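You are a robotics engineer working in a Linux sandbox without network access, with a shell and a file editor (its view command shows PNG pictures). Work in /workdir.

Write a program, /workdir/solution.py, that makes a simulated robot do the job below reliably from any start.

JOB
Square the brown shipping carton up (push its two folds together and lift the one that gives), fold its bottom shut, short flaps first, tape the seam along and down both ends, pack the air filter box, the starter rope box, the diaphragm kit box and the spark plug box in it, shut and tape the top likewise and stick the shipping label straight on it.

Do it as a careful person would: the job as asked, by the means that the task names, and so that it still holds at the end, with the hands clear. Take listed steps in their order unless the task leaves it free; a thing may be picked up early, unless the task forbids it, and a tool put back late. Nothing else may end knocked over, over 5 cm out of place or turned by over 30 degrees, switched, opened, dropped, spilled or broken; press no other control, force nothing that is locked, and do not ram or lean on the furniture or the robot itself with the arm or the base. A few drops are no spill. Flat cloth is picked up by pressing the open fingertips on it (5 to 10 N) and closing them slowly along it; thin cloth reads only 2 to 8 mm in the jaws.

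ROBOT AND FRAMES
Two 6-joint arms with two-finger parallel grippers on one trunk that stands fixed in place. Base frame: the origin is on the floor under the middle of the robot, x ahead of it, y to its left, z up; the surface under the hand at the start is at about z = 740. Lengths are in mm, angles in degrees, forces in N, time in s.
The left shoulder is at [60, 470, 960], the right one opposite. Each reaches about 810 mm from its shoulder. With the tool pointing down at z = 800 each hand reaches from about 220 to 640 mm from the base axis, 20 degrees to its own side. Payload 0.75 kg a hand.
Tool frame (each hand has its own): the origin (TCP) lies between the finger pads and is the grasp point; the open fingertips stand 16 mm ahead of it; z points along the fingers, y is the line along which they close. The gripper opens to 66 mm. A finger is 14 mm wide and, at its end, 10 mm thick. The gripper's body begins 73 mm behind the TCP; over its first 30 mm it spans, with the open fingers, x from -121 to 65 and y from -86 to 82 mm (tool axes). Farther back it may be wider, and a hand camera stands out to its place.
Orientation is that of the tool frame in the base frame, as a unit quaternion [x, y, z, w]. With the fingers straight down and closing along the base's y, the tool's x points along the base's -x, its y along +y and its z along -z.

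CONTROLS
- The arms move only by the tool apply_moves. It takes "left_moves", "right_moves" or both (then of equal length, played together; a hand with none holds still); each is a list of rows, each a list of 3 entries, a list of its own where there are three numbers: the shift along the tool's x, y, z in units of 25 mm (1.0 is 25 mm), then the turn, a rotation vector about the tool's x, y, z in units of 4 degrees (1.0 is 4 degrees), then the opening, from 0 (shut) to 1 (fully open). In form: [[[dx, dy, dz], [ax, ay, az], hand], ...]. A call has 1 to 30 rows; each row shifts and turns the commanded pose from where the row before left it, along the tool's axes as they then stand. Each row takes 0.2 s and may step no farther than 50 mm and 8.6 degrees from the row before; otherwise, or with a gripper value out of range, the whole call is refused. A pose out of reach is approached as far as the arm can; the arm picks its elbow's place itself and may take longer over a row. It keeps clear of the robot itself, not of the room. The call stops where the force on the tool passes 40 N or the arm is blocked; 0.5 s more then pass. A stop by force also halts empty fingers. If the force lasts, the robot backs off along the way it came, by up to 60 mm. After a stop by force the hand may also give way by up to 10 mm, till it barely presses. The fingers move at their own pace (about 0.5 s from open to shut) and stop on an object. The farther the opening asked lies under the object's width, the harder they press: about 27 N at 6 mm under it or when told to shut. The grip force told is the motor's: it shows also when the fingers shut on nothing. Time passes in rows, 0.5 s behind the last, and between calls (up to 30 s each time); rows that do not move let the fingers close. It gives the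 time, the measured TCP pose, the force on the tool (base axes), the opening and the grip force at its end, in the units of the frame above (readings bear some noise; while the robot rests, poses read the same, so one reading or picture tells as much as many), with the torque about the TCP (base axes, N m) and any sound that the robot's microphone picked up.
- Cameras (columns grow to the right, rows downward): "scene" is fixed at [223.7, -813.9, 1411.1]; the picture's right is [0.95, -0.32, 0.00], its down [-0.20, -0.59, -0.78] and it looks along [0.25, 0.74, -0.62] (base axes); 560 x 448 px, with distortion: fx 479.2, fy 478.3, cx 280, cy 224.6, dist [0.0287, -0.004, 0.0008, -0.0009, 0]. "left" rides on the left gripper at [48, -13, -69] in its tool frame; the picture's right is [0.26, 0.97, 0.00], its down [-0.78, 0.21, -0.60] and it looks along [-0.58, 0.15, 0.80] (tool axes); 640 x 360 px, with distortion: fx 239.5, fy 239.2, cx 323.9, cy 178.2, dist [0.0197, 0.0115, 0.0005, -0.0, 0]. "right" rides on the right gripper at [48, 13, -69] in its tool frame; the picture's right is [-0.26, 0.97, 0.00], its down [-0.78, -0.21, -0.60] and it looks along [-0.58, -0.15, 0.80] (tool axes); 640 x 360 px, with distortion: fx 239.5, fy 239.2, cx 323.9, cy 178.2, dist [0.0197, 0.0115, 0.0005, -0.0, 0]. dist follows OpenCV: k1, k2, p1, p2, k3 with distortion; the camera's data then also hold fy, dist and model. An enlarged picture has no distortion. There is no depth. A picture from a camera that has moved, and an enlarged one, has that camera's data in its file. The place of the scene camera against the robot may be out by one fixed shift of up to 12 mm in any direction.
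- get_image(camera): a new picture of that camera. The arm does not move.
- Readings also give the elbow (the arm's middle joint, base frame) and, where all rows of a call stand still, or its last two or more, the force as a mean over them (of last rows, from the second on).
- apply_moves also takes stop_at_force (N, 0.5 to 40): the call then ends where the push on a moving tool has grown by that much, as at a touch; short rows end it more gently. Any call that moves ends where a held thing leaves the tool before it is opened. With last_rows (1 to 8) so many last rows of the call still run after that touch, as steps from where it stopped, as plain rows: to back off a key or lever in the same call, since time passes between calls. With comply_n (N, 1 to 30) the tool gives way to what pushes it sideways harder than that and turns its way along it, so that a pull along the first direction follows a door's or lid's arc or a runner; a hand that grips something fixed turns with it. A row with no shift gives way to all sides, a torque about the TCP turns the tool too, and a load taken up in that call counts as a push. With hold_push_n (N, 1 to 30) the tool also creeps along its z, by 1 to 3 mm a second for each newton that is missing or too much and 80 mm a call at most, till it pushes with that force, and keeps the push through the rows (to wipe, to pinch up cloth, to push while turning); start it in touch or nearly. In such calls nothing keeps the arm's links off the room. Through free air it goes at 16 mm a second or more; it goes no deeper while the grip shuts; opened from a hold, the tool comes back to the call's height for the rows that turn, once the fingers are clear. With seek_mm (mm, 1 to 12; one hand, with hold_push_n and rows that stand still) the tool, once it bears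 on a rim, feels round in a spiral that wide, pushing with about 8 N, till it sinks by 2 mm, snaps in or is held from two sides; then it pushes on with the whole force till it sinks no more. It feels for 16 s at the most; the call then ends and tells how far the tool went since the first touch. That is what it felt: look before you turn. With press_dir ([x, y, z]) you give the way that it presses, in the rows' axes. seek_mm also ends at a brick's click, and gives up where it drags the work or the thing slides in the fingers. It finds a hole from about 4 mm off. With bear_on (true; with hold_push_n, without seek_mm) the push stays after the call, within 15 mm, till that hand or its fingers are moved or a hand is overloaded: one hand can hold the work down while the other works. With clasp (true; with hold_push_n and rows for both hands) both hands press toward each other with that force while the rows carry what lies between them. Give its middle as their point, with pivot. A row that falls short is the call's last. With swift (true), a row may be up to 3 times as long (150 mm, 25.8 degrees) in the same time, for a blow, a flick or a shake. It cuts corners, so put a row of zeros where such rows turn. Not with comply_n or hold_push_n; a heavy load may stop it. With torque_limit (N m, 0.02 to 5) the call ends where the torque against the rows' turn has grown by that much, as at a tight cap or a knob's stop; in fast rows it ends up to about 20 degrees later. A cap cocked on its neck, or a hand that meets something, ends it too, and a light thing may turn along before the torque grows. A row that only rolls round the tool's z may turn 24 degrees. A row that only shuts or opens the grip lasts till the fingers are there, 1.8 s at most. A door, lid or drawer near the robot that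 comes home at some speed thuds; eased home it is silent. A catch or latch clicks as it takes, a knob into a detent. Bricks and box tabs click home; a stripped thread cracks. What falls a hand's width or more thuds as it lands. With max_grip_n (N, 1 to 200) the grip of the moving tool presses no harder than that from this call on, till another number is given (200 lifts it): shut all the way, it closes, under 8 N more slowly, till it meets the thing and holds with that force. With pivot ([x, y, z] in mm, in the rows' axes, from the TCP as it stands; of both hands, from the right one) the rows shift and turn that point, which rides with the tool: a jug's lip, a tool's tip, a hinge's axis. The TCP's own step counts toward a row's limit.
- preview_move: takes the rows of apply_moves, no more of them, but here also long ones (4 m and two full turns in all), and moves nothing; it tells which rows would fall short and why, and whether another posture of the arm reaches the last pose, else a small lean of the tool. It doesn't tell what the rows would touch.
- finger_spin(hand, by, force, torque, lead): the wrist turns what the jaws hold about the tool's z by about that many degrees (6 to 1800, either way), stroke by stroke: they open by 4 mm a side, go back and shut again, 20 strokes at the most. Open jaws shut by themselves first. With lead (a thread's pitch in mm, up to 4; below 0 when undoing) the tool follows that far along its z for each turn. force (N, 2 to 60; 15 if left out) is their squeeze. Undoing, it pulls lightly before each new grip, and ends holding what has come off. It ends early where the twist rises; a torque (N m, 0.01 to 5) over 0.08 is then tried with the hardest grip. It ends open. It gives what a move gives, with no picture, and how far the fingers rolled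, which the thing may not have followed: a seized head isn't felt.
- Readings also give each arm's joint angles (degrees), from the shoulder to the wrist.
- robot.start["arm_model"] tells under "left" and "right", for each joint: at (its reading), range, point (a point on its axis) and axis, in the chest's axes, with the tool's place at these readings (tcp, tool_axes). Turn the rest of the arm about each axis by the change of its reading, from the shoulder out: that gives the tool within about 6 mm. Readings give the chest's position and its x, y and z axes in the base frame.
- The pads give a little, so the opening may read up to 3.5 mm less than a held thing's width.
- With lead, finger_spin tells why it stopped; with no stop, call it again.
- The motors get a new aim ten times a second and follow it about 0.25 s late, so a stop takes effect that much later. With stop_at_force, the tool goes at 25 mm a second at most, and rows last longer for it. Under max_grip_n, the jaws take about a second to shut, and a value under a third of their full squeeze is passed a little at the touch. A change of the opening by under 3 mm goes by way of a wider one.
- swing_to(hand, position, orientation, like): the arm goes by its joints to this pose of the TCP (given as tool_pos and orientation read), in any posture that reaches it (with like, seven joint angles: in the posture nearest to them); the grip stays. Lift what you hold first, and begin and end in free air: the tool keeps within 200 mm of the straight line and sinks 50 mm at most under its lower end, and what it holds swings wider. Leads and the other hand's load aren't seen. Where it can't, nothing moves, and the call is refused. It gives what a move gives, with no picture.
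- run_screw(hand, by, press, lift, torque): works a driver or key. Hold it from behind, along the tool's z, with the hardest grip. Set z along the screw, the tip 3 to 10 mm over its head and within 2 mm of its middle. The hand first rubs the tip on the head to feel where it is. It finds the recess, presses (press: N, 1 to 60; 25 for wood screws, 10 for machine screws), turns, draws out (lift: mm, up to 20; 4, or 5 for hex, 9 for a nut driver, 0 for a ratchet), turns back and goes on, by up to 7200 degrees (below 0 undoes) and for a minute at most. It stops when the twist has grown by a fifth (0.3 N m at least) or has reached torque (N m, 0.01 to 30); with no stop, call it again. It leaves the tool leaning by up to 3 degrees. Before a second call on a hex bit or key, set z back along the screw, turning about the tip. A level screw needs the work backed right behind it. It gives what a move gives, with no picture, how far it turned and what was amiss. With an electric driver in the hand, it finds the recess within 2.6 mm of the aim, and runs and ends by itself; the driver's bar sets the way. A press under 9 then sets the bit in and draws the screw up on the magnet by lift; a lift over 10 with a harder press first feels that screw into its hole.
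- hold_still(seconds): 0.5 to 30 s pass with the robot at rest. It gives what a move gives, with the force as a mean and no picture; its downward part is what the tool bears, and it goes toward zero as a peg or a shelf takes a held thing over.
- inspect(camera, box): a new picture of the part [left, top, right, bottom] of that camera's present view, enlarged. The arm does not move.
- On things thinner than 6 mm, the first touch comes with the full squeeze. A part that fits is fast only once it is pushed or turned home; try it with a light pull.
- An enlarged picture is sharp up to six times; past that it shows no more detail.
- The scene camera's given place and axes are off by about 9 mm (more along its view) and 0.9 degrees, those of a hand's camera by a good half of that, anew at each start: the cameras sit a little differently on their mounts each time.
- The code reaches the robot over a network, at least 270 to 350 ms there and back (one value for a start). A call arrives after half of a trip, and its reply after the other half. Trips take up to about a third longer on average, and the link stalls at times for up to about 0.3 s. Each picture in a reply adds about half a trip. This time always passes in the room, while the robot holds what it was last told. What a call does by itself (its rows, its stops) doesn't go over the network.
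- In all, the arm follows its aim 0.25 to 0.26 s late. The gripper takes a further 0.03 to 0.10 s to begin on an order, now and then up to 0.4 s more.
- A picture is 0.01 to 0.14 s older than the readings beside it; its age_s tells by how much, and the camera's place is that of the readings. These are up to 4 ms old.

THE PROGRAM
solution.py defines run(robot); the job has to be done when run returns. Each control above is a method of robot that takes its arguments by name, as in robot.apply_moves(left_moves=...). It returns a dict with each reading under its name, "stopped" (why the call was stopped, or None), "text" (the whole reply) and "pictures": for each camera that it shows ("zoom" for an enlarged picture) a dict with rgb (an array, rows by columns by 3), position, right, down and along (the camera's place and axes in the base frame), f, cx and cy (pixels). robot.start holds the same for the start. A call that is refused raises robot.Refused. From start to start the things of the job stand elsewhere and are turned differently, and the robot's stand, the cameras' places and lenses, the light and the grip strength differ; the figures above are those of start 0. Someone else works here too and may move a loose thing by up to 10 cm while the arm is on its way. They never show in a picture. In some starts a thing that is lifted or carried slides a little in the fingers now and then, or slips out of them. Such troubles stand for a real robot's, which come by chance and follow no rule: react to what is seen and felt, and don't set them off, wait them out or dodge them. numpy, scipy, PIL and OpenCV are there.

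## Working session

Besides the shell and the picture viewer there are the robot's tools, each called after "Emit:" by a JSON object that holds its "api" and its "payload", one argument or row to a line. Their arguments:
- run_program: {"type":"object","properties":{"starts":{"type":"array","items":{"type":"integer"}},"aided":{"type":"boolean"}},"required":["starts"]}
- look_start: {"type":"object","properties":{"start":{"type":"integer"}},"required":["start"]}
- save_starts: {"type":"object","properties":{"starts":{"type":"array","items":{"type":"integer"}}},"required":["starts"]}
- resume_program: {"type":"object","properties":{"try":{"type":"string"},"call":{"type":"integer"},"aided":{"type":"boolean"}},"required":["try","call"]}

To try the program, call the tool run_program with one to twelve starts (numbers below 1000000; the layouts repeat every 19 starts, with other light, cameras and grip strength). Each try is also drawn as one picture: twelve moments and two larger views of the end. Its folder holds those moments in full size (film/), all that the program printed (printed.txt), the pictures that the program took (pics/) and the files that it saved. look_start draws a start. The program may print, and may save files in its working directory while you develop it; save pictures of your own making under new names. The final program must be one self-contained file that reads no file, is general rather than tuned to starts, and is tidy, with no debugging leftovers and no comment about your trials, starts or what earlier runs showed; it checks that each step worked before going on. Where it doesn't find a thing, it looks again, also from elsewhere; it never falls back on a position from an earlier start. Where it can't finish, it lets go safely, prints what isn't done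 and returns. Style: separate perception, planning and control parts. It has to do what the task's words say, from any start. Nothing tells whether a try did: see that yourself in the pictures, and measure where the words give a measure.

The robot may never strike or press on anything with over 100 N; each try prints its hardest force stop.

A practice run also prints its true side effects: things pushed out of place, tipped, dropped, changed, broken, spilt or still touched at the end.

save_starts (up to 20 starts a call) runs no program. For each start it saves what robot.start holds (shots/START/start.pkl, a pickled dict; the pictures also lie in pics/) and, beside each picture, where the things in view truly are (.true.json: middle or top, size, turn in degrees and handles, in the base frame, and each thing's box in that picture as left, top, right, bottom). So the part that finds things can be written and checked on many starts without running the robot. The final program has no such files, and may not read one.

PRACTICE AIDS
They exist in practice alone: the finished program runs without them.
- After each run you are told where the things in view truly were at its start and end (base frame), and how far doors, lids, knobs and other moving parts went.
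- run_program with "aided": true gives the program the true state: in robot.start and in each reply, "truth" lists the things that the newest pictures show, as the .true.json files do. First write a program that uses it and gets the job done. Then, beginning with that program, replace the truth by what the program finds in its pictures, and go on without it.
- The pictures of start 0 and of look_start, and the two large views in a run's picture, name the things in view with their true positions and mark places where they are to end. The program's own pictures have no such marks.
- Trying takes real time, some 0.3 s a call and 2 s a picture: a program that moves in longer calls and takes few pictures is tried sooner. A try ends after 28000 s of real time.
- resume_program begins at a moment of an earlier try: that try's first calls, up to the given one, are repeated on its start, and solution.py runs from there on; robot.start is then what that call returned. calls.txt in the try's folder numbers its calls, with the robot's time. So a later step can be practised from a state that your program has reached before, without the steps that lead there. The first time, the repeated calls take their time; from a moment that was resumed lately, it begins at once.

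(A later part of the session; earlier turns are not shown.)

```bash
cd /workdir; sed -n 1,400p src/f_job.py
```

```text
# ======================================================================================
# The job: getting about and looking
# ======================================================================================

class NoWay(Failure):
    """No route was found, and nothing has moved."""


class Bench:
    """What is known of the things on the table, and how the hands get about and look at them."""

    def __init__(self, rig):
        self.rig = rig
        self.table = self.bare = self.flat = self.carton = self.gun = self.label = None
        self.views, self.board, self.boxes, self.tumbled = [], [], {}, set()

    def blocks(self, *without):
        """Blocks for all things but the named ones."""
        blocks = {name: [box] for name, box in self.boxes.items()}
        blocks["board"] = self.board if self.table else UNSEEN
        if self.flat:
            blocks["flat"] = [(self.flat @ FLAT_BLOCK[0], FLAT_BLOCK[1])]
        if self.carton:
            blocks["carton"] = list(self.carton.panels().values())
        blocks["gun"] = self.gun_blocks()
        if self.label:
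            blocks["feeder"] = [(self.label @ Pose(FEEDER), FEEDER_HALF), (self.label, LABEL_HALF)]
        return [block for name in blocks if name not in without for block in blocks[name]]

    def gun_blocks(self):
        return [(self.gun @ pose, half) for pose, half in GUN_BLOCKS] if self.gun else []

    def space(self, *without, arms=False):
        return Space(self.blocks(*without), self.rig.arms.values() if arms else ())

    def go(self, hand, goal, opening=None, like=UPRIGHT_WRIST):
        """Takes a hand through free space to a pose or a posture."""
        arm = self.rig.arms[hand]
        posture = arm.solve(goal, like) if isinstance(goal, Pose) else goal
        if posture is None:
            raise Failure(f"the {hand} hand cannot reach {goal.pos.round()}")
        track = route(arm, posture, self.space(arms=True), opening=max(arm.opening, opening or 0))
        if track is None:
            raise NoWay(f"the {hand} hand has no free way to {arm.pose_at(posture).pos.round()}")
        arm.trim = np.zeros(6)
        self.rig.travel(hand, track, opening)

    def rest(self, *hands):
        for hand in hands:
            if np.abs(self.rig.arms[hand].aim - rest_posture(hand)).max() > 5:
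                self.go(hand, rest_posture(hand))

    def look_at(self, hand, target, distance, dip=55, turn=0):
        """The hand's picture of the target, or None if it has no free place to take it from."""
        azimuth = bearing(target - shoulder(hand)) + turn
        for posture in itertools.islice(viewpoints(self.rig.arms[hand], target, distance, azimuth, dip, self.space(arms=True)), 0, 9, 4):
            with contextlib.suppress(NoWay):
                self.go(hand, posture, FULL_OPENING)
                return self.rig.look(hand)
        return None

    def search(self, what, find, targets, hands, distance):
        """Looks at the targets from one place after another, till find makes something of a picture."""
        for (dip, turn, farther), target, hand in itertools.product(VIEWPOINTS, targets, hands):
            view = self.look_at(hand, target, farther * distance, dip, turn)
            found = view and find(view)
            if found:
                return found
        raise Failure(f"{what} was not found")

    def calibrate_arms(self):
        """Finds the flat carton, and from many pictures of it how the arms and cameras truly lie."""
        rig, views = self.rig, []
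        self.rest(*HANDS)
        flat = self.search("the flat carton", find_flat, [vec(400, -70, TABLE)], ("right", "left"), 420)
        self.rest("left")
        for hand in ("right", "left"):
            for posture in calibration_postures(rig.arms[hand], flat @ (FLAT_MIDDLE, 0, 5)):
                self.go(hand, posture)
                views.append(rig.look(hand))
            self.rest(hand)
        calibrations, flat, shares = calibrate(views, flat)
        if any(sum(share > 0.15 for view, share in zip(views, shares) if view.hand == hand) < 5 for hand in HANDS):
            raise Failure("the pictures of the flat carton do not agree")
        for hand in HANDS:
            rig.arms[hand].set_calibration(calibrations[hand])
        for view in views:
            view.pose = calibrations[view.hand].camera(view.told, view.read, view.joints)
        self.flat, self.views = flat, views

    def survey(self):
        """Finds the boxes, the label, the tape gun, the board and the bare table."""
        lefts = [vec(330, 450, TABLE), vec(480, 320, TABLE), vec(600, 80, TABLE)]
        rights = [vec(620, -200, TABLE), self.flat.pos + (70, -400, 0)]
        views = [self.look_at("left", target, 370, 62) for target in lefts]
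        self.rest("left")
        views += [self.look_at("right", target, 370, 55) for target in rights]
        self.rest("right")
        views = [view for view in views if view]

        def nearest(find, place=lambda found: found.pos):
            """What find gives for the picture that was taken nearest to the thing."""
            for pictures in (views, self.views):
                found = [(np.linalg.norm(place(thing) - view.pose.pos), thing) for view in pictures for thing in [find(view)] if thing]
                if found:
                    return min(found, key=lambda pair: pair[0])[1]
            return None

        self.label = nearest(find_label) or self.search("the label", find_label, rights, ("right",), 330)
        self.gun = nearest(find_gun) or self.search("the tape gun", find_gun, rights[::-1], ("right",), 330)
        for name in BOXES:
            find = functools.partial(find_box, name=name, others=self.gun_blocks())
            self.boxes[name] = nearest(find, lambda box: box[0].pos) or self.search(f"the {name}", find, lefts[::-1], ("left",), 300)
        self.table = TableMap(views + self.views)
        self.bare = self.table.usable(self.blocks("board", "gun", "feeder"))
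        self.board = self.table.board(self.blocks("board"))

    def see_box(self, name, view=None):
        """Finds a box again near where it was. Given a picture, it looks elsewhere only if that shows it gone."""
        before, half = self.boxes[name]
        find = functools.partial(find_box, name=name, near=before.pos, tumbled=name in self.tumbled, others=self.gun_blocks())
        found = view and find(view)
        if found or not view or gone_from(view, [before @ corners(half)]):
            pose, half = found or self.search(f"the {name}", find, [before.pos], ("left",), 260)
            self.boxes[name] = on_table(*pose.pos[:2], before.yaw + wrap(pose.yaw - before.yaw, 180), pose.pos[2]), half

    def see_flat(self):
        def find(view):
            rough = refine_flat([view], self.flat) or find_flat(view)
            return rough and refine_flat([view], rough)

        self.flat = self.search("the flat carton", find, [self.flat @ (FLAT_MIDDLE, 0, 0)], ("right", "left"), 380)

    def see_carton(self, hands=HANDS, guesses=None, shear=2.0):
        """Finds the carton again, and gives the pictures."""
        views = []
        for dip, turn, farther in VIEWPOINTS[:3]:
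            views += filter(None, [self.look_at(hand, self.carton.pose.pos, 370 * farther, dip - 12, turn) for hand in hands])
            found = views and find_carton(views, guesses or [self.carton], shear)
            if found:
                self.carton = found
                return views
        raise Failure("the carton was not found")

    def see_gun(self):
        self.gun = self.search("the tape gun", functools.partial(find_gun, near=self.gun), [self.gun.pos], ("right",), 270)

    def expect_carton(self, *hands):
        """Makes sure, from where the hands are, that the carton has not been moved."""
        if any(gone_from(self.rig.look(hand), self.carton.parts()) for hand in hands):
            raise Failure("the carton is no longer where it was")


# ======================================================================================
# The job: its steps
# ======================================================================================

DRAG_FORCE, SLIDE_FORCE, CLASP_FORCE, FOLD_FORCE, HOLD_FORCE = 10.0, 6.0, 12.0, 5.0, 16.0
WALL_FORCE, SEAM_FORCE, DAB_FORCE = 6.0, 8.0, 6.0


class Job(Bench):
    """The steps of the job. Each begins by looking, so that it can be tried again after a mishap."""

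    def __init__(self, rig):
        super().__init__(rig)
        self.gun_home = self.gun_in_hand = self.box_in_hand = self.label_roll = None
        self.overbend = OVERBEND
        self.piles = {1: FLOOR, -1: FLOOR}

    def holds(self, hand, width):
        return -4.5 < self.rig.arms[hand].width - width < 3

    # ---- Boxes ----

    def take_box(self, name, choose):
        """Lifts a box with the left hand, by the grip that choose gives for it as it lies. False if it has none."""
        rig, arm = self.rig, self.rig.left
        if self.box_in_hand:
            self.put_box_down()
        for _ in range(4):
            chosen = choose(self.boxes[name])
            if chosen is None:
                return False
            grip, posture = chosen
            self.go("left", posture, FULL_OPENING)
            rig.settle("left")
            self.see_box(name, rig.look("left"))
            pose, half = self.boxes[name]
            if max(np.divide(arm.goal.gap((pose @ grip).advanced(-75)), (15, 12))) < 1:
                break
        else:
            raise Failure(f"the {name} is not where the hand comes for it")
        rig.move(left=[(pose @ grip).advanced(-30)], openings={"left": box_opening(half)})
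        rig.settle("left")
        rig.move(left=[pose @ grip], step=10)
        rig.grip("left", 0)
        if not self.holds("left", 2 * half[1]):
            raise Failure(f"the {name} was missed")
        del self.boxes[name]
        self.box_in_hand, arm.load = (name, half, grip), grip.inv() @ corners(half)
        rig.move(left=[(pose @ grip).shifted(55 * UP)])
        return True

    def let_box_go(self, opening):
        if not self.holds("left", 2 * self.box_in_hand[1][1]):
            raise Failure(f"the {self.box_in_hand[0]} has slipped")
        self.rig.grip("left", opening)
        self.box_in_hand, self.rig.left.load = None, ()

    def put_box_down(self, keep_free=()):
        """Puts the held box on bare table, outside those blocks."""
        rig, (name, half, grip) = self.rig, self.box_in_hand
        areas = [grown(self.bare, -inset) & ~self.table.covered_by([*keep_free, WORK_ZONE], margin)
                 for inset, margin in ((3, 12), (2, -20), (1, -40))] + [grown(self.bare, -1)]
        later = Space([*self.blocks("flat", "carton"), *packing_blocks()])
        pose = next(filter(None, (plan_parking(rig.left, half, grip, self.table, free, self.space(), later) for free in areas)), None)
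        if pose is None:
            raise Failure(f"there is no room to put the {name} down")
        self.go("left", (pose @ grip).shifted(55 * UP))
        rig.move(left=[(pose @ grip).shifted(12 * UP)])
        rig.settle("left")
        rig.move(left=[pose @ grip], step=5)
        self.let_box_go(box_opening(half))
        self.boxes[name] = pose, half
        rig.move(left=[(pose @ grip).shifted(55 * UP)])

    def drag_box(self, name):
        """Draws a box that is too far for a grip toward the left arm, with a fingertip on its top."""
        rig = self.rig
        self.see_box(name)
        pose, half = self.boxes[name]
        plan = plan_drag(rig.arms, self.boxes[name], self.space(name))
        if plan is None:
            raise Failure(f"no hand can get at the {name}")
        hand, start, end = plan
        shift = end @ (TIP * UP) - start @ (TIP * UP)
        self.rest(*(other for other in HANDS if other != hand))
        self.go(hand, start.shifted(40 * UP), 0)
        rig.move(**{hand: [start.shifted(10 * UP)]})
        rig.settle(hand)
        press, pull = -DRAG_FORCE * UP, 0.4 * DRAG_FORCE * unit(shift)
        rig.move(**{hand: [start, (start, press), (start, press + pull / 2), (end, press + pull), end, end.shifted(40 * UP)]},
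                 step=8, partly=True)
        self.boxes[name] = pose.shifted(shift), half
        self.rest("right")
        self.see_box(name)

    def park_box(self, name, keep_free=()):
        """Puts a box where it is out of the way and the left hand can take it upright."""
        def choose(box):
            return next(box_grips(self.rig.left, box, self.space(name, "flat"), ANY_LEAN), None)

        for _ in range(4):
            if self.take_box(name, choose):
                return self.put_box_down(keep_free)
            self.drag_box(name)
        raise Failure(f"the {name} stays out of reach")

    def clear_boxes(self):
        """Moves the boxes that lie in the carton's way, or too far to be packed from there; the nearest first."""
        place = plan_raising(self.rig.arms, self.flat, self.space("flat", *BOXES)) or self.flat
        keep_free = [(place @ BRACING_LANE[0], BRACING_LANE[1])] + [(pose @ FLAT_BLOCK[0], FLAT_BLOCK[1] + 12) for pose in (self.flat, place)]
        zones = Space([(pose, half + (0, 0, 100)) for pose, half in [*keep_free, WORK_ZONE]])
        names = sorted(self.boxes, key=lambda name: np.linalg.norm(self.boxes[name][0].pos - shoulder("left")))
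        far = [name for name in names if not any(box_grips(self.rig.left, self.boxes[name], self.space(name)))]
        for name in names:
            pose, half = self.boxes[name]
            hinders = any(pose.gap(self.boxes[other][0])[0] < 220 for other in far if names.index(other) >= names.index(name))
            if hinders or zones.off(footprint(pose, half)).min() < 2:
                self.park_box(name, keep_free)

    def pack(self, name):
        rig, arm = self.rig, self.rig.left
        if name in self.tumbled and self.is_packed(name):
            self.boxes.pop(name, None)
            return
        self.see_carton(("right",))
        at, end = self.carton.standing, PILE_END[name]

        def over(half):
            drop = at @ packing_pose(half, end, self.piles[end])
            return Pose((*drop.pos[:2], at.pos[2] + 150 + half[2]), drop.rot)

        def choose(box):
            there = arm.solve(over(box[1]), UPRIGHT_WRIST, room=-90)
            return min(box_grips(arm, box, self.space(name)), key=lambda pair: np.abs(pair[1] - there).sum(), default=None)

        if not self.take_box(name, choose):
            self.park_box(name)
            if not self.take_box(name, choose):
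                raise Failure(f"the {name} cannot be taken upright")
        half = self.box_in_hand[1]
        if self.piles[end] + 2 * half[2] > SHORT_HINGE - CARD:
            end = -end
        drop = at @ packing_pose(half, end, self.piles[end])
        self.go("left", over(half))
        self.expect_carton("right")
        rig.move(left=[drop.shifted(45 * UP)])
        rig.settle("left")
        rig.move(left=[drop], step=10)
        self.let_box_go(FULL_OPENING)
        self.piles[end] += 2 * half[2] + 2
        rig.move(left=[over(half).shifted(-15 * UP)])
        if not (box_in_carton(rig.look("left"), name, self.carton) or self.is_packed(name)):
            self.lose_box(name, half)
            raise Failure(f"the {name} is not in the carton")

    def is_packed(self, name):
        views = (self.look_at(hand, self.carton.pose.pos, 300, 80) for hand in ("left",))
        return any(view and box_in_carton(view, name, self.carton) for view in views)

    def lose_box(self, name, half):
        """Notes that a box has fallen from the left hand, so that it is looked for under it."""
        self.boxes[name] = on_table(*self.rig.left.pose.pos[:2], z=TABLE + half[2]), half
        self.tumbled.add(name)
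        self.box_in_hand, self.rig.left.load = None, ()

    # ---- Squaring up ----

    def slide_flat(self, place):
        """Both open hands press on the flat carton and slide it to that place."""
        rig, press = self.rig, -SLIDE_FORCE * UP
        holds = {hand: plan_sliding(rig.arms[hand], (self.flat, place), self.space("flat")) for hand in HANDS}
        starts, ends = ({hand: flat @ holds[hand] for hand in HANDS} for flat in (self.flat, place))
        for hand in HANDS:
            self.go(hand, starts[hand].shifted(45 * UP), BRACE_OPENING)
        rig.settle(*HANDS)
        pull = 0.4 * SLIDE_FORCE * unit(place.pos - self.flat.pos + 1e-6 * UP)
        rig.move(**{hand: [starts[hand], (starts[hand], press), (starts[hand], press + pull), (ends[hand], press + pull), ends[hand],
                           ends[hand].shifted(45 * UP)] for hand in HANDS}, step=8, turn=2)
        self.flat = place

    def place_flat(self):
        """Gets the flat carton to where there is room to raise it."""
        for tries_left in (2, 1, 0):
            self.see_flat()
            space = self.space("flat")
            if self.flat.pos[0] > 355 and raising_room(self.rig.arms, self.flat, space) > (10 if tries_left == 2 else 4):
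                return
            place = plan_raising(self.rig.arms, self.flat, space)
            if place is None or not tries_left:
                raise Failure("there is no room to raise the carton")
            self.slide_flat(place)

    def press_folds(self, front, *stages, step=20.0, lean=26.0):
        """Moves both hands on the lying carton. A stage is its corner angle, the force between the
        folds, the downward force of the left and of the right hand, and how far both stand back."""
        stations = {"left": [], "right": []}
        for corner, squeeze, left_down, right_down, back in stages:
            across = squeeze * front.rot @ unit((HALF_LENGTH + HALF_WIDTH * cosd(corner), 0, HALF_WIDTH * sind(corner)))
            stations["left"].append((front @ bracing(corner, back), across * (1, 1, 0) - left_down * UP))
            stations["right"].append((front @ raising(corner, back, lean), -across - right_down * UP))
        self.rig.left.contact = LOWER_TIP if stages[0][0] <= 55 else UPPER_TIP
        self.rig.move(**stations, step=step)
        return np.linalg.norm(self.rig.left.touch - self.rig.right.touch)

    def reach_folds(self, front, corner, back):
        self.go("left", (front @ bracing(corner, back)).shifted(50 * UP), BRACE_OPENING)
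        self.go("right", (front @ raising(corner, back)).shifted(50 * UP), 0)
        self.rig.settle(*HANDS)

    def lift_fold(self):
        """Pushes the two folds together and lifts the right one till the carton has begun to open."""
        front = self.flat
        self.reach_folds(front, 0, 6)
        if any(gone_from(self.rig.look(hand), [front @ FLAT_FACE]) for hand in HANDS):
            raise Failure("the flat carton is no longer where it was")
        for lean, force in ((26, 18), (32, 20), (22, 22)):
            self.press_folds(front, (0, 0, 0, 0, 6), (0, 0, 4, 3, 6), lean=lean, step=12)
            span = self.press_folds(front, (0, force / 2, 5, 3, 0), (0, force, 5, 2, 0), (0, force, 5, 2, 0), lean=lean)
            change = self.press_folds(front, (0, force, 5, 0, 0), (12, force, 5, 0, 0), (16, 14, 5, 0, 0), (20, 14, 5, 0, 0), lean=lean, step=7) - span
            if -18 < change < -4.5:
                self.flat, self.carton = None, Carton.lying(front, 20)
                return
            self.press_folds(front, (20, 4, 4, 0, 0), (2, 4, 4, 0, 0), (0, 0, 0, 0, 6), lean=lean, step=7)
        raise Failure("the carton's fold does not lift")

    def bend_past_square(self):
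        """With both hands on the carton, raises it so far past square that it springs back to square."""
        def stage(corner):
            return (corner, np.interp(corner, (20, 32, 44, 56, 100, 135), (12, 8, 5, 4, 5, 7)), np.interp(corner, (20, 32, 44, 56), (5, 4, 2, 0)),
                    np.interp(corner, (105, 120, 135), (0, 4, 8)), 0)

        front, first, last = self.carton.front, self.carton.corner, self.overbend - 6
        for _, part in itertools.groupby(np.linspace(first, last, int(last - first) // 4 + 1)[1:], key=lambda corner: corner <= 55):
            self.press_folds(front, *map(stage, part))
        for _ in range(5):
            missing = self.overbend - corner_past_square(self.rig.right.touch[2] - TABLE)
            if missing < 1 or last >= 146:
                break
            last += min(0.8 * missing, 4)
            self.press_folds(front, stage(last))
        self.carton = Carton.lying(front, 86)
        self.press_folds(front, *[(corner, 0, 0, stage(corner)[3] / 2, 0) for corner in np.linspace(last, 95, 14)])
        self.rig.move(left=[front @ bracing(95, 15)], right=[front @ raising(95, 45)], step=3)
        self.rig.left.contact = TIP * UP
        self.see_carton(shear=15)
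```

```bash
cd /workdir; sed -n 401,770p src/f_job.py
```

```text
    def square_up(self):
        if self.carton:
            self.see_carton(guesses=[Carton.lying(self.carton.front, corner) for corner in (2, 20, 40, 60, 86)], shear=15)
            if self.carton.corner < 10:
                self.flat, self.carton = self.carton.front, None
        if self.flat:
            self.place_flat()
            self.lift_fold()
            self.bend_past_square()
        for _ in range(3):
            front, corner = self.carton.front, self.carton.corner
            if corner >= SQUARE:
                return
            self.overbend = min(self.overbend + min(89 - corner, 6), MOST_OVERBEND)
            self.reach_folds(front, corner, 20)
            self.press_folds(front, (corner, 0, 0, 0, 20), (corner, 0, 0, 0, 0), step=8)
            self.bend_past_square()
        if self.carton.corner < SQUARE - 5:
            raise Failure("the carton springs back")

    # ---- Carrying the carton ----

    def carry(self, x, y, yaw, roll):
        """Clasps the carton by its end walls and sets it down at that place, rolled so. False if the arms cannot."""
        rig, carton = self.rig, self.carton
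        goal = Carton.resting(x, y, yaw, roll, carton.flaps)
        path = carry_path(carton, goal.pose)
        plans = {hand: plan_clasp(rig.arms[hand], carton, path, self.space("carton")) for hand in HANDS}
        if None in plans.values():
            return False

        def stations(poses, back=0.0, force=0.0):
            return {hand: [(pose @ hold.shifted(-back * SIDE[hand] * X), SIDE[hand] * force * pose.rot[:, 0]) for pose in poses]
                    for hand, (hold, _) in plans.items()}

        for hand, (_, posture) in plans.items():
            self.go(hand, posture, CLASP_OPENING)
        rig.settle(*HANDS)
        self.expect_carton(*HANDS)
        rig.move(**stations([carton.pose], 2), step=10)
        rig.move(**stations([carton.pose] * 2, 0, CLASP_FORCE))
        self.carton = carton.moved(goal.pose)
        rig.move(**stations(path, 0, CLASP_FORCE))
        rig.move(**stations([goal.pose], 2))
        rig.move(**stations([goal.pose], 30), step=10)
        self.see_carton()
        return True

    def bring(self, x, y, yaw, roll):
        """Carries the carton to that place, if need be by way of one that is easy for both arms."""
        if not (self.carry(x, y, yaw, roll) or self.carry(*EASY_SPOT, self.carton.roll) and self.carry(x, y, yaw, roll)):
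            raise Failure("the hands cannot carry the carton to its place")

    def bring_to_seal(self, roll):
        """Stands the carton where both arms reach for shutting and taping it."""
        spot = plan_sealing(self.rig.arms, roll, self.carton.flaps, self.space("carton"))
        if spot is None:
            raise Failure("there is no room to tape the carton")
        aim = vec(*spot)
        for _ in range(4):
            at = self.carton.standing
            if abs(self.carton.roll) == roll and all(can_seal(self.rig.arms, at @ drift) for drift in SEALING_DRIFTS):
                return
            self.bring(*aim, roll)
            aim -= 0.6 * np.clip(vec(*self.carton.pose.pos[:2], self.carton.pose.yaw) - spot, -12, 12)
        raise Failure("the carton does not come to stand where it can be taped")

    def turn_upright(self):
        """Turns the carton over in two quarter turns, and ends where it is packed."""
        self.see_carton()
        if abs(self.carton.roll) == 180:
            self.bring(*TURNING_SPOT, -90)
        self.bring(*PACKING_SPOT, 0)

    # ---- Flaps ----

    def shut_short_flaps(self):
        """Both hands fold the short flaps; the left one stays and holds them."""
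        rig, at = self.rig, self.carton.standing
        self.go("left", at @ folding_left(-18).shifted(35 * UP), FULL_OPENING)
        self.go("right", at @ folding_right(-18).shifted(35 * UP), 0)
        rig.settle(*HANDS)
        self.expect_carton("left")
        angles = range(-18, 103, 10)
        rig.move(left=[at @ folding_left(a) for a in angles], right=[at @ folding_right(a) for a in angles], step=12)
        rig.move(left=[at @ holding_short(18)], step=5)
        rig.move(right=[at @ folding_right(102).shifted(by) for by in (vec(20, 0, 20), vec(110, 0, 70))], step=15)
        self.carton.set_upper(left=100.0, right=100.0)

    def shut_long_flaps(self):
        """The right hand folds the near flap, then the left the far one, and it stays and holds both."""
        rig, at, flaps = self.rig, self.carton.standing, self.carton.upper_flaps()

        def stroke(folding, out, first, force):
            pushes = [(a, min(1, (a - first) / 15) * (-out * cosd(a - 10) - UP * sind(a - 10))) for a in np.linspace(first, 90, 14)]
            return [(at @ folding(a), FOLD_FORCE * at.rot @ way) for a, way in pushes] + [(at @ folding(90), -force * UP)]

        first = min(self.carton.flaps[flaps["near"]], 0) - 18
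        self.go("right", at @ folding_near(first).shifted(-25 * Y), FULL_OPENING, vec(70, 30, 70, -39, 70, 0))
        rig.move(right=stroke(folding_near, -Y, first, 12), step=12)
        self.carton.set_upper(left=90.0, right=90.0, near=90.0)
        first = min(self.carton.flaps[flaps["far"]], 0) - 18
        rig.move(left=[at @ holding_short(-20), at @ holding_short(-70).shifted(-40 * X), at @ holding_short(-100).shifted(-90 * X)], step=15)
        rig.move(left=[at @ folding_far(first).shifted(vec(-40, 10, 60)), at @ folding_far(first).shifted(vec(-40, 10, 0))],
                 openings={"left": STRADDLE})
        rig.move(left=stroke(folding_far, Y, first, HOLD_FORCE), step=12)
        self.carton.set_upper(far=90.0)
        rig.move(right=[at @ folding_near(90).shifted(by) for by in (vec(0, -10, 10), vec(0, -50, 60))], step=15)

    def spread_long_flaps(self):
        """Bends both long flaps outward, so that a hand can reach into the carton."""
        rig, at = self.rig, self.carton.standing
        for hand in HANDS:
            self.go(hand, at @ spreading(hand, 15).shifted(50 * UP), 0)
        rig.settle(*HANDS)
        angles = [*range(15, -91, -10), -80, -60, -40]
        rig.move(**{hand: [at @ spreading(hand, a) for a in angles] for hand in HANDS}, step=12)
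        rig.move(**{hand: [at @ spreading(hand, -15).shifted(50 * UP)] for hand in HANDS})
        self.carton.set_upper(near=-35.0, far=-35.0)

    # ---- Tape ----

    def lift_gun(self):
        rig, arm = self.rig, self.rig.right
        for _ in range(3):
            self.see_gun()
            grip = self.gun @ GUN_GRIP
            self.go("right", grip.advanced(-70), FULL_OPENING)
            rig.settle("right")
            if not gone_from(rig.look("right"), [self.gun @ part for part in gun_reds()]):
                break
        rig.move(right=[grip], step=15)
        rig.grip("right", 0, rows=5)
        self.gun_in_hand, self.gun_home = GUN_GRIP.inv(), self.gun_home or self.gun
        self.expect_gun()
        arm.contact, arm.load = self.gun_in_hand @ ROLLER, self.gun_in_hand @ gun_points()
        arm.weight = self.gun_in_hand @ GUN_MASS_CENTRE, GUN_WEIGHT
        self.gun = None
        rig.move(right=[grip.shifted(30 * UP)], step=10)
        rig.move(right=[grip.shifted(110 * UP)])
        self.expect_gun()

    def expect_gun(self):
        if not self.holds("right", 2 * HANDLE_HALF[1] + 2):
            raise Failure("the tape gun is not in the hand")

    def take_gun(self):
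        """Takes the gun up, and if it slips, takes it up again; the left hand stays as it is."""
        self.persist(self.lift_gun, functools.partial(self.free_hand, "right"))

    def forget_gun(self, place):
        arm = self.rig.right
        arm.contact, arm.load, arm.weight = TIP * UP, (), None
        self.gun, self.gun_in_hand = place, None

    def put_gun_back(self):
        rig, place = self.rig, self.gun_home @ self.gun_in_hand.inv()
        self.go("right", place.shifted(90 * UP))
        rig.settle("right")
        rig.move(right=[place.shifted(15 * UP)])
        rig.move(right=[place], step=4)
        self.forget_gun(self.gun_home)
        rig.grip("right", 50)
        rig.move(right=[place.advanced(-70)])

    def tape_seam(self):
        """Rolls one strip up the right wall, along the seam and down the left wall, and cuts it."""
        rig, arm, at = self.rig, self.rig.right, self.carton.standing
        plan = plan_taping(arm, at, self.gun_in_hand)
        if plan is None:
            raise Failure("the tape gun cannot reach round the carton")
        first, (skew, last) = FIRST_TILT, plan

        def key(x, z, tilt, skew=0.0, push=np.zeros(3)):
            return at @ gun_at(x, z, tilt, skew) @ self.gun_in_hand.inv(), at.rot @ push

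        def roller():
            return at.inv() @ arm.touch

        side, lid = ROLLER_SIDE, ROLLER_LID
        low, press = LID - TAPE_LEG, -WALL_FORCE * X
        self.go("right", key(side + 30, low + 25, first, skew)[0], like=TAPING_START)
        rig.move(right=[key(side + 18, low, first, skew)])
        rig.settle("right")
        rig.move(right=[key(side, low, first, skew), key(side, low, first, skew, press)], step=5)
        wall = roller()[0]
        rig.move(right=[key(wall, low, first, skew, press), key(wall, LID - 5, first, skew, press)], step=6)

        press = -SEAM_FORCE * UP
        rig.move(right=[key(side, LID, first, skew, -1.5 * X), key(side - 4, lid + 6, first + 5, skew), key(END - 15, lid + 3, -8, skew / 2)], step=6)
        rig.move(right=[key(END - 17, lid - 3, -8, skew / 2), key(END - 22, lid - 3, -8, skew / 2, press)], step=6)
        top = roller()[2]
        rig.move(right=[key(END - 24, top, -8, skew / 2, press), key(30, top, 0, 0, press)], step=8)
        if roller()[0] > 80:
            raise Failure("the tape gun is stuck on the carton")
        rig.move(left=[at @ folding_far(90).shifted(15 * UP), at @ holding_aside().shifted(20 * UP)], openings={"left": 0})
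        rig.move(left=[(at @ holding_aside(), -4 * UP), (at @ holding_aside(), -HOLD_FORCE * UP)], step=6)
        rig.move(right=[key(-END + 35, top, 22, 0, press)], step=8)
        top = roller()[2]
        rig.move(right=[key(-END, top, 32, 0, press), key(-side + 2, top - 2, last - 8, 0, press / 3), key(-side, top - 16, last - 2)], step=6, turn=4)

        press = WALL_FORCE * X
        rig.move(right=[key(-side + 6, top - 18, last), key(-side + 8, top - 18, last, 0, press)], step=6)
        wall, low = roller()[0] - 4, top - ROLLER_RADIUS - TAPE_LEG
        rig.move(right=[key(wall, top - 20, last, 0, press), key(wall, low, last, 0, press)], step=6, partly=True)
        rig.move(right=[arm.goal, arm.goal.shifted(at.rot @ (-10 * X))], step=4, partly=True)
        rig.move(left=[at @ holding_aside().shifted(by) for by in (vec(0, 0, 0), vec(0, 8, 10), vec(-15, 45, 45))], step=12)
        self.rest("left")
        way = [arm.aim] + gun_exit(arm.aim)
        rig.play({"right": [q for a, b in zip(way, way[1:]) for q in joint_line("right", a, b, step=25)]})

    def check_tape(self):
        views, at = self.see_carton(), self.carton.standing
        stretches = {"seam": (np.linspace((-100, 0, LID), (100, 0, LID), 21), UP),
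                     "left end": (np.linspace((-END, 0, LID - 8), (-END, 0, LID - 26), 7), -X),
                     "right end": (np.linspace((END, 0, LID - 8), (END, 0, LID - 26), 7), X)}
        for name, (points, normal) in stretches.items():
            share = tape_share(views, at @ points, at.rot @ normal, at.rot @ Y)
            if share is not None and share < 0.5:
                raise Failure(f"the tape is missing on the {name}")

    def seal(self, roll):
        """Shuts and tapes the end that is up when the carton is rolled so."""
        self.see_carton()
        self.bring_to_seal(roll)
        self.shut_short_flaps()
        self.shut_long_flaps()
        self.see_carton(("right",))
        self.take_gun()
        self.tape_seam()
        self.put_gun_back()
        self.check_tape()

    # ---- The label ----

    def peel_label(self):
        rig, arm = self.rig, self.rig.right
        self.rest("left")
        self.label = self.search("the label", functools.partial(find_label, near=self.label.pos), [self.label.pos], ("right",), 250)
        plan = plan_pinch(arm, self.label, self.space("feeder"))
        if plan is None:
            raise Failure("the right hand cannot reach the label")
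        roll, posture = plan
        path = peeling(self.label, roll)
        self.go("right", path[0].advanced(-40), 50, like=posture)
        rig.settle("right")
        rig.move(right=path[:1], step=8)
        rig.grip("right", 0, rows=5)
        self.label_roll, arm.load = roll, HELD_LABEL
        rig.move(right=path[1:-1], step=5)
        rig.move(right=path[-1:], step=10)

    def dab(self, places, lane=LABEL_LANE, stay=False):
        """The left hand presses the label on at these places along the lid."""
        at, press, keys = self.carton.standing, -DAB_FORCE * UP, []
        for x in places:
            up, down = at @ dabbing(x, 7, lane), at @ dabbing(x, 0, lane)
            keys += [up, up, down, (down, press), (down, press), down, up]
        self.rig.move(left=keys[:-2] if stay else keys)

    def lay_label(self):
        """The right hand lays the label along the lid, and the left one presses it on and takes it over."""
        rig, at = self.rig, self.carton.standing

        def held(*places):
            return [at @ laying(self.label_roll, x, height) for x, height in places]

        self.go("left", at @ dabbing(-130, 70), 40)
        self.go("right", held((35, 100))[0], like=rig.right.aim)
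        rig.settle("right")
        self.expect_carton("left")
        rig.move(right=held((35, 66), (47, 45), (56, 18)), step=6)
        rig.move(left=[at @ dabbing(-48, 25)])
        rig.settle("left")
        self.dab((-48, -37, -26, -15, 5), stay=True)
        rig.grip("right", 10, rows=3)
        self.label_roll, rig.right.load, retreat = None, (), held((70, 18), (95, 22), (140, 70))
        rig.move(right=retreat[:2], step=5)
        rig.move(right=retreat[2:])
        rig.move(left=[at @ dabbing(5), at @ dabbing(5, 7), at @ dabbing(10, 20)])
        self.dab(range(16, 53, 9))
        rig.move(left=[at @ dabbing(40, 30), at @ dabbing(-100, 90)], step=10)

    def stick_label(self):
        self.see_carton()
        if np.abs(vec(*self.carton.pose.pos[:2], self.carton.pose.yaw) - LABELLING_SPOT).max() > 20:
            self.bring(*LABELLING_SPOT, 0)
        self.peel_label()
        self.lay_label()

    def check_label(self):
        self.see_carton()
        at = self.carton.standing
        lid = at @ (LID * UP)
        label = self.search("the label on the carton", functools.partial(find_label, near=lid, level=lid[2] + 2), [lid], HANDS, 280)
        if abs(wrap(label.yaw - at.yaw, 90)) > 6:
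            raise Failure("the label is askew")

    # ---- Mishaps ----

    def free_hand(self, hand):
        """Gets a hand clear after a mishap. It keeps what it holds, and what it has lost is looked for under it."""
        rig, arm = self.rig, self.rig.arms[hand]
        if hand == "left" and self.box_in_hand and not self.holds("left", 2 * self.box_in_hand[1][1]):
            self.lose_box(*self.box_in_hand[:2])
        if hand == "right" and self.gun_in_hand and not self.holds("right", 2 * HANDLE_HALF[1] + 2):
            gun = arm.pose @ self.gun_in_hand
            self.forget_gun(on_table(*gun.pos[:2], gun.yaw, GUN_LEVEL))
        if not (self.box_in_hand if hand == "left" else self.gun_in_hand or self.label_roll):
            arm.contact = TIP * UP
            rig.grip(hand, min(max(arm.opening, arm.width + 8), FULL_OPENING), rows=2)
        if self.space().clearance(arm, arm.aim) < 25:
            back = arm.goal.advanced(-15).shifted(10 * UP)
            rig.move(**{hand: [back, back.shifted(50 * UP)]}, step=10, partly=True)

    def recover(self):
        """Gets both hands clear after a mishap, with what they hold put down."""
        for hand in HANDS:
            with contextlib.suppress(Failure):
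                self.free_hand(hand)
        if self.box_in_hand:
            self.put_box_down()
        self.rest("left")
        if self.gun_in_hand:
            self.put_gun_back()
        self.rest("right")

    def persist(self, step, recover=None, tries=3):
        """Does a step, and after a mishap gets clear and tries it again."""
        for tries_left in reversed(range(tries)):
            try:
                return step()
            except Failure as failure:
                print(f"Mishap: {failure}.")
                with contextlib.suppress(Failure):
                    (recover or self.recover)()
                if not tries_left:
                    raise

    def steps(self):
        """The job's steps in their order, each with what it gets done."""
        return [("calibrating the arms", self.calibrate_arms),
                ("finding the things", self.survey),
                ("making room", self.clear_boxes),
                ("squaring the carton up", self.square_up),
                ("shutting and taping the bottom", functools.partial(self.seal, 180)),
                ("turning the carton upright", self.turn_upright),
                ("opening the top wide", self.spread_long_flaps),
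                *((f"packing the {name}", functools.partial(self.pack, name)) for name in BOXES),
                ("shutting and taping the top", functools.partial(self.seal, 0)),
                ("sticking the label on", self.stick_label),
                ("checking the label", self.check_label),
                ("getting the hands clear", functools.partial(self.rest, *HANDS))]


def run(robot):
    job = Job(Rig(robot))
    steps = job.steps()
    for k, (_, step) in enumerate(steps):
        try:
            job.persist(step)
        except Failure:
            print("Not done: " + "; ".join(name for name, _ in steps[k:]) + ".")
            return
    print("Done: the carton is packed, taped and labelled.")
```

```bash
cd /workdir; cat dev/full.py; cat dev/h.py; cat solution.py; cat tools/ed.py; ls runs | tail -20
```

```text
"""dev driver: real perception, truth only for the log"""
from h import *
import h,traceback
def thing_err(T,n,P,per=180):
    t=T.get(n)
    return '?' if t is None or P is None else f"{P.pos[0]-t['centre'][0]:.0f},{P.pos[1]-t['centre'][1]:.0f},{wrap(P.yaw-t['yaw'],per):.0f}"
class Dev(Job):
    def say(s,*a):
        rb=s.rig.robot
        with open('notes.txt','a') as f: print(f"[{rb.n} t{s.rig.reply['t']:.0f} c{time.process_time():.0f}]",*a,file=f)
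    def truth(s,tag,look=True):
        rb=s.rig.robot
        if not rb.truth: return s.say(tag,s.carton and tell(s.carton),heard(s.rig))
        if look: rb.get_image(camera='scene')
        T=rb.truth; o=[]
        try:
            c=true_carton(s.rig,False)
            if s.carton: o+=['true',tell(c),'err',(s.carton.pose.pos-c.pose.pos).round(),round(wrap(s.carton.pose.yaw-c.pose.yaw),1)]
            elif s.flat: o+=['flat',c.front.pos[:2].round(),round(c.front.yaw),'c',round(c.corner),'err',(s.flat.pos-c.front.pos)[:2].round(),round(wrap(s.flat.yaw-c.front.yaw),1)]
        except Exception as e: o+=['no carton']
        s.say(tag,*o,heard(s.rig))
    def things(s,tag):
        T=s.rig.robot.truth
        s.say(tag,*[f"{n[:3]}{b[0].pos[:2].round().astype(int)}{b[0].yaw:.0f}({thing_err(T,n,b[0])})" for n,b in s.boxes.items()],'gun',thing_err(T,'red tape gun',s.gun,360),'label',thing_err(T,'shipping label',s.label))
def wrapm(name,kind):
    def f(s,*a,**k):
        try: r=getattr(Job,name)(s,*a,**k)
        except Failure as e:
            s.say('FAIL in',name,e); raise
        tag=name+' '+' '.join(str(np.round(x)) if isinstance(x,(int,float,np.ndarray)) else x[:3] if isinstance(x,str) else '' for x in a[:4])
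        if kind=='c': s.truth(tag)
        elif kind=='n': s.truth(tag,False)
        elif kind=='t': s.things(tag)
        elif kind=='r': s.say(tag,r)
        return r
    setattr(Dev,name,f)
for n in 'calibrate_arms slide_flat lift_fold shut_short_flaps shut_long_flaps spread_long_flaps tape_seam lift_gun put_gun_back peel_label lay_label recover pack'.split(): wrapm(n,'c')
for n in 'see_carton see_flat carry check_tape check_label'.split(): wrapm(n,'n')
for n in 'survey see_box see_gun drag_box put_box_down'.split(): wrapm(n,'t')
for n in 'press_folds take_box'.split(): wrapm(n,'r')
_look=Rig.look
def look(rig,hand):
    v=_look(rig,hand); os.makedirs('views',exist_ok=True); keep(f'views/{rig.robot.n:04d}',v,rig); return v
Rig.look=look
def slim(v):
    v.__dict__.pop('masks',None); return v
def drive(robot,first=None,last=99,cls=Dev,before=None):
    rig,st=begin(robot,'*' if first is None else first); job=cls(rig); k0=0
    if st: vars(job).update(st['job']); k0=st.get('k',0)
    if before: before(job)
    steps=job.steps()
    for k in range(k0,min(last+1,len(steps))):
        job.say('==',k,steps[k][0])
        try: job.persist(steps[k][1])
        except Failure: print('NOT DONE from',k,steps[k][0]); break
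        except Exception: print(traceback.format_exc()[-900:]); break
        state={a:b for a,b in vars(job).items() if a!='rig'}
        if k>0: state.pop('views',None)
        else: state['views']=[slim(v) for v in job.views]
        import io,contextlib
        with contextlib.redirect_stdout(io.StringIO()): checkpoint(rig,f's{k+1}',job=state,k=k+1)
        job.say('CK',f's{k+1}','call',rig.robot.n)
    else: print('steps done to',k)
    return job
def save_state(job,name,k):
    state={a:b for a,b in vars(job).items() if a not in('rig','views')}
    checkpoint(job.rig,name,job=state,k=k)
def true_gun(rig,at):
    """roller (x,y,z) and tilt in the standing carton's axes"""
    g=rig.robot.truth['red tape gun']; c=at.inv()@np.array(g['centre'],float); d=c-at.inv()@np.array(g['handles'][0],float)
    tilt=np.degrees(np.arctan2(d[0],-d[2]))-bearing(-HANDLE); P=Pose(c,gun_at(0,0,tilt).rot); return P@ROLLER,tilt,np.degrees(np.arcsin(d[1]/94))
def watch(job):
    rig=job.rig; mv=rig.move
    def move(**k):
        mv(**k)
        if 'right' in k and job.gun_in_hand:
            rig.robot.get_image(camera='scene'); at=job.carton.standing
            try: ta=true_carton(rig,False).standing
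            except Exception: ta=at
            r,t,sk=true_gun(rig,ta); G=at.inv()@rig.right.pose@job.gun_in_hand; b=G@ROLLER
            job.say(f"  roller true{r.round()} t{t:.0f} s{sk:.0f}{'' if 'red tape gun' in rig.robot.fresh else '?'} bel{b.round()} t{np.degrees(np.arctan2(G.rot[0,0],-G.rot[2,0])):.0f} w{rig.right.width}",heard(rig))
    rig.move=move
def unwatch(job): job.rig.__dict__.pop('move',None)
def ends(job,tag):
    at=job.carton.standing; rig=job.rig
    for hand in HANDS:
        p=at@vec(-SIDE[hand]*END,0,15); arm=rig.arms[hand]
        q=next(viewpoints(arm,p,230,bearing(SIDE[hand]*at.rot[:,0]),32,job.space(arms=True)),None)
        if q is None: continue
        try: job.go(hand,q,FULL_OPENING)
        except Failure: continue
        v=rig.look(hand); c=np.clip(v.project(p),(110,62),(530,298))
        z=rig.robot.inspect(camera=hand,box=[int(c[0]-107),int(c[1]-60),int(c[0]+107),int(c[1]+60)])['pictures']['zoom']['rgb']
        cv2.imwrite(f'end_{tag}_{hand}.png',np.asarray(z)[::-1,::-1,::-1]); job.rest(hand)

class Probe(Dev):
    def tape_seam(s):
        s.rig.robot.get_image(camera='scene'); s.rig.look('right'); watch(s)
        try: super().tape_seam()
        finally: unwatch(s)
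        s.rig.robot.get_image(camera='scene'); s.rig.look('right')
    def check_tape(s):
        try: super().check_tape()
        finally: ends(s,'top' if s.carton.roll==0 else 'bot')
START=int(os.getcwd().split('start')[-1]) if 'start' in os.getcwd() else -1
"""development harness"""
import pickle,os,sys,time,glob
import numpy as np
np.set_printoptions(precision=1,suppress=True,linewidth=200)
import lib
from lib import *
DRY=False
class Counted:
    def __init__(s,robot,n=0):
        s._r=robot; s.heard=[]; s.n=n; s.start=robot.start; s.Refused=robot.Refused; s.truth={}; s._t(robot.start); s.log=open('log.txt','a')
    def _t(s,r):
        for t in r.get('truth',[]) or []: s.truth[t['name'].replace('brown shipping carton ','').replace('brown shipping ','')]=t
        s.fresh={t['name'].replace('brown shipping carton ','').replace('brown shipping ','') for t in r.get('truth',[]) or []}
    def __getattr__(s,k):
        f=getattr(s._r,k)
        def g(**kw):
            s.n+=1
            try: r=f(**kw)
            except s.Refused as e:
                s.log.write(f"#{s.n} {k} REFUSED {e} {str(kw)[:300]}\n"); s.log.flush(); print('REFUSED',s.n,k,str(e)[:200]); raise
            s._t(r)
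            if 'left_tool_pos' in r:
                o={a:b for a,b in kw.items() if not a.endswith('_moves')}
                s.log.write(f"#{s.n} {k} {o} rows={[len(kw[a]) for a in kw if a.endswith('_moves')]} t={r['t']} L{r['left_tool_pos']} F{r['left_contact_force']} w{r['left_width']} R{r['right_tool_pos']} F{r['right_contact_force']} w{r['right_width']} stop={r['stopped']} q{[round(a) for h in HANDS for a in np.delete(r[h+'_joint angles'],2)]} g{r['left_finger_force']},{r['right_finger_force']}\n")
                extra=[l for l in r['text'].split('\n') if not l.startswith(('left_','right_','chest','t:','truth')) and l.strip() and 'joints allow' not in l]
                if any('out of reach' in l for l in extra): print('SHORT',s.n,[l for l in extra if 'out of reach' in l][0][-110:])
                s.heard+=[f'{s.n}:'+l[7:] for l in extra if l.startswith('heard')]
                if extra: s.log.write('   '+' | '.join(extra)[:600]+'\n')
            else: s.log.write(f"#{s.n} {k} {kw}\n")
            s.log.flush()
            return r
        return g
def checkpoint(rig,name,**state):
    rig.wait(0.5); rb=rig.robot; rig.robot=None; rep=rig.reply; rig.reply=None
    pickle.dump(dict(rig=rig,n=rb.n,t=rep['t'],state=state,truth=rb.truth),open(f'ck_{name}.pkl','wb')); rig.robot=rb; rig.reply=rep
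    print('CK',name,os.path.basename(os.getcwd()),'call',rb.n,'t',rep['t'])
def begin(robot,name='*'):
    """fresh rig, or that of the checkpoint that matches the resumed moment"""
    if robot.start['t']<0.01: return Rig(Counted(robot)),None
    st=os.path.basename(os.getcwd()).split('_')[1]
    for f in sorted(glob.glob(f'/workdir/runs/*_{st}*/ck_{name}.pkl'),reverse=True):
        d=pickle.load(open(f,'rb'))
        if abs(d['t']-robot.start['t'])<40 and all(np.abs(d['rig'].arms[h].read.pos-robot.start[h+'_tool_pos']).max()<4.0 for h in HANDS):
            rig=d['rig']
            for a in rig.arms.values():
                for k,v in vars(Arm(a.hand,robot.start)).items(): a.__dict__.setdefault(k,v)
                if a.push is None: a.push=np.zeros(3)
            rig.sounds=[]
            rig.robot=Counted(robot,d['n']); rig.robot.truth={**d['truth'],**rig.robot.truth}; rig.take(robot.start); print('resumed',f[14:]); return rig,d['state']
    raise SystemExit(f"no checkpoint at t={robot.start['t']}")
def keep(name,view,rig=None):
    sm=view.smooth; view.smooth=None; view.__dict__.pop("masks",None)
    if rig: view.truth={k:rig.robot.truth[k] for k in rig.robot.fresh}
    pickle.dump(view,open(name+'.view','wb')); view.smooth=sm; return view
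def load(f):
    v=pickle.load(open(f,'rb')); v.smooth=cv2.GaussianBlur(v.rgb.astype(np.float32),(0,0),0.6); return v
def show(rig,tag='',hs=HANDS):
    for h in hs:
        a=rig.arms[h]; print(f"{tag} t={rig.reply['t']} {h[0]} p{a.pose.pos} d{a.pose.pos-a.goal.pos} r{rotvec_of(a.pose.rot@a.goal.rot.T)} F{a.force} w{a.width}",rig.reply['stopped'] or '')
def angles(rig):
    T=rig.robot.truth; o=[]
    for k in ('right wall','left wall','back wall'):
        if k in rig.robot.fresh: o.append(f"{k[0]}W={T[k]['now']:.0f}")
    for e in ('bottom','top'):
        o.append(e[0].upper()+'['+' '.join(f"{s[0]}{T[f'{s} {e} flap']['now']:.0f}" for s in ('left','right','front','back') if f'{s} {e} flap' in rig.robot.fresh)+']')
    c=T.get('carton')
    if c: o.append(f"c{[int(v) for v in c['centre']]} y{c['yaw']:.0f} t{c['tilt']}"+('' if 'carton' in rig.robot.fresh else '?'))
    return ' '.join(o)
def zoom(rig,hand,v,p,half=53):
    c=v.project(p); c=np.clip(c,(half,half*9/16),(640-half,360-half*9/16)); return rig.look(hand,[c[0]-half,c[1]-half*9/16,c[0]+half,c[1]+half*9/16])
def gun_truth(rig):
    g=rig.robot.truth['red tape gun']; return g
def true_carton(rig,look=True):
    """carton from truth: any walls in view"""
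    if look: rig.look('scene')
    T=rig.robot.truth; fr=rig.robot.fresh; pts=[]
    names={'front':'carton','left':'left wall','right':'right wall','back':'back wall'}
    th=[(180-T[n]['now'] if w=='back' else T[n]['now']) for w,n in names.items() if n in fr and w!='front']
    flaps={(w,e):T[f'{w} {en} flap']['now'] for w in WALLS for e,en in((BOTTOM,'bottom'),(TOP,'top')) if f'{w} {en} flap' in T}
    c=Carton(Pose(),np.mean(th) if th else 90,flaps); Pn=c.panels()
    for w,n in names.items():
        if n in fr: pts.append((Pn[w][0].pos,T[n]['centre']))
        for e,en in((BOTTOM,'bottom'),(TOP,'top')):
            n=f'{w} {en} flap'
            if n in fr: pts+= [(Pn[w,e][0].pos,T[n]['centre']),(c.flap(w,e).pos,T[n]['pivot'])]
    A,B=np.array(pts,float).transpose(1,0,2); R=Rotation.align_vectors(B-B.mean(0),A-A.mean(0))[0].as_matrix()
    c.pose=Pose(B.mean(0)-R@A.mean(0),R); c.rms=np.abs(c.pose@A-B).max(); return c
def tell(c):
    R=c.pose.rot; return f"K{c.pose.pos.round().astype(int)} y{c.pose.yaw:.0f} Z{np.round(R[:2,2]*57.3).astype(int)} c{c.corner:.0f} "+' '.join(f"{'BT'[e>0]}[{' '.join(f'{c.flaps[w,e]:.0f}' for w in WALLS)}]" for e in(BOTTOM,TOP))
def heard(rig):
    h,rig.robot.heard=rig.robot.heard,[]; return ' '.join(h)
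def cal14():
    d=pickle.load(open('/workdir/runs/056_start14/ck_lspot.pkl','rb')); C={h:d['rig'].arms[h].calibration for h in HANDS}; V={}
    for f in glob.glob('/workdir/runs/008_start14/*.view'):
        v=load(f); v.pose=C[v.hand].camera(v.told,v.read,v.joints); V[os.path.basename(f)[:-5]]=v
    return V
def dots(im,v,pts,col=(255,255,0),s=1):
    for p in v.project(np.reshape(pts,(-1,3))):
        if np.abs(p).max()<3000: cv2.circle(im,tuple(((p+.5)*s).astype(int).tolist()),1,col,-1)
def edges_of(pose,half,n=12):
    c=corners(np.asarray(half,float)); return pose@np.concatenate([np.linspace(c[i],c[i^k],n) for i in range(8) for k in(1,2,4) if i<i^k])
def sheet(ims,cols,size=None):
    if size: ims=[cv2.resize(i,size,interpolation=cv2.INTER_AREA) for i in ims]
    ims=list(ims)+[ims[0]*0]*(-len(ims)%cols); cv2.imwrite('/workdir/v/a.png',cv2.vconcat([cv2.hconcat(ims[k:k+cols]) for k in range(0,len(ims),cols)]))
import sys; sys.path.insert(0,'/workdir/dev')
from full import *
class Bend(Dev):
    def press_folds(s,front,*st,**k):
        if st[-1][0]>100 and len(st)>8 and st[0][0]<st[-1][0]:
            parts=[[x for x in st if x[0]<=110],[x for x in st if 110<x[0]<=121],[x for x in st if x[0]>121]]
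        else: parts=[st]
        for p in parts:
            if not p: continue
            r=Job.press_folds(s,front,*p,**k)
            if p[-1][0]>90:
                s.rig.robot.get_image(camera='scene'); c=true_carton(s.rig,False); R=s.rig.right; L=s.rig.left
                s.say(f'cmd {p[-1][0]:.0f} true {c.corner:.0f} est {corner_past_square(R.touch[2]-TABLE):.0f} slide',(front.inv()@c.wall('front').pos).round(),'tilt',round(c.pose.rot[2,0]*57),'R',(front.inv()@R.touch).round(),R.force.round(),'L',(front.inv()@L.touch).round(),L.force.round(),L.width)
        return r
def run(robot): drive(robot,last=3,cls=Bend)
A,B,C,D,P,J=['/workdir/src/'+n for n in ('a_geometry.py','b_camera.py','c_things.py','d_control.py','e_plan.py','f_job.py')]
def sub(p,a,b,n=1):
    s=open(p).read(); assert s.count(a)>=1,(p,a); open(p,'w').write(s.replace(a,b) if n==0 else s.replace(a,b,n))
def cut(p,a,b,new=''):
    s=open(p).read(); i=s.index(a); j=s.index(b,i) if b else len(s); open(p,'w').write(s[:i]+new+s[j:]); return s[i:j]
import atexit,os
atexit.register(lambda:os.system('sh /workdir/tools/build.sh'))
061_start13
061_start14
061_start3
062_start13
063_start19
063_start21
063_start22
063_start23
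063_start24
063_start26
063_start28
063_start36
064_start2
064_start3
065_start36
066_start36
067_start21
067_start22
067_start23
067_start28
```

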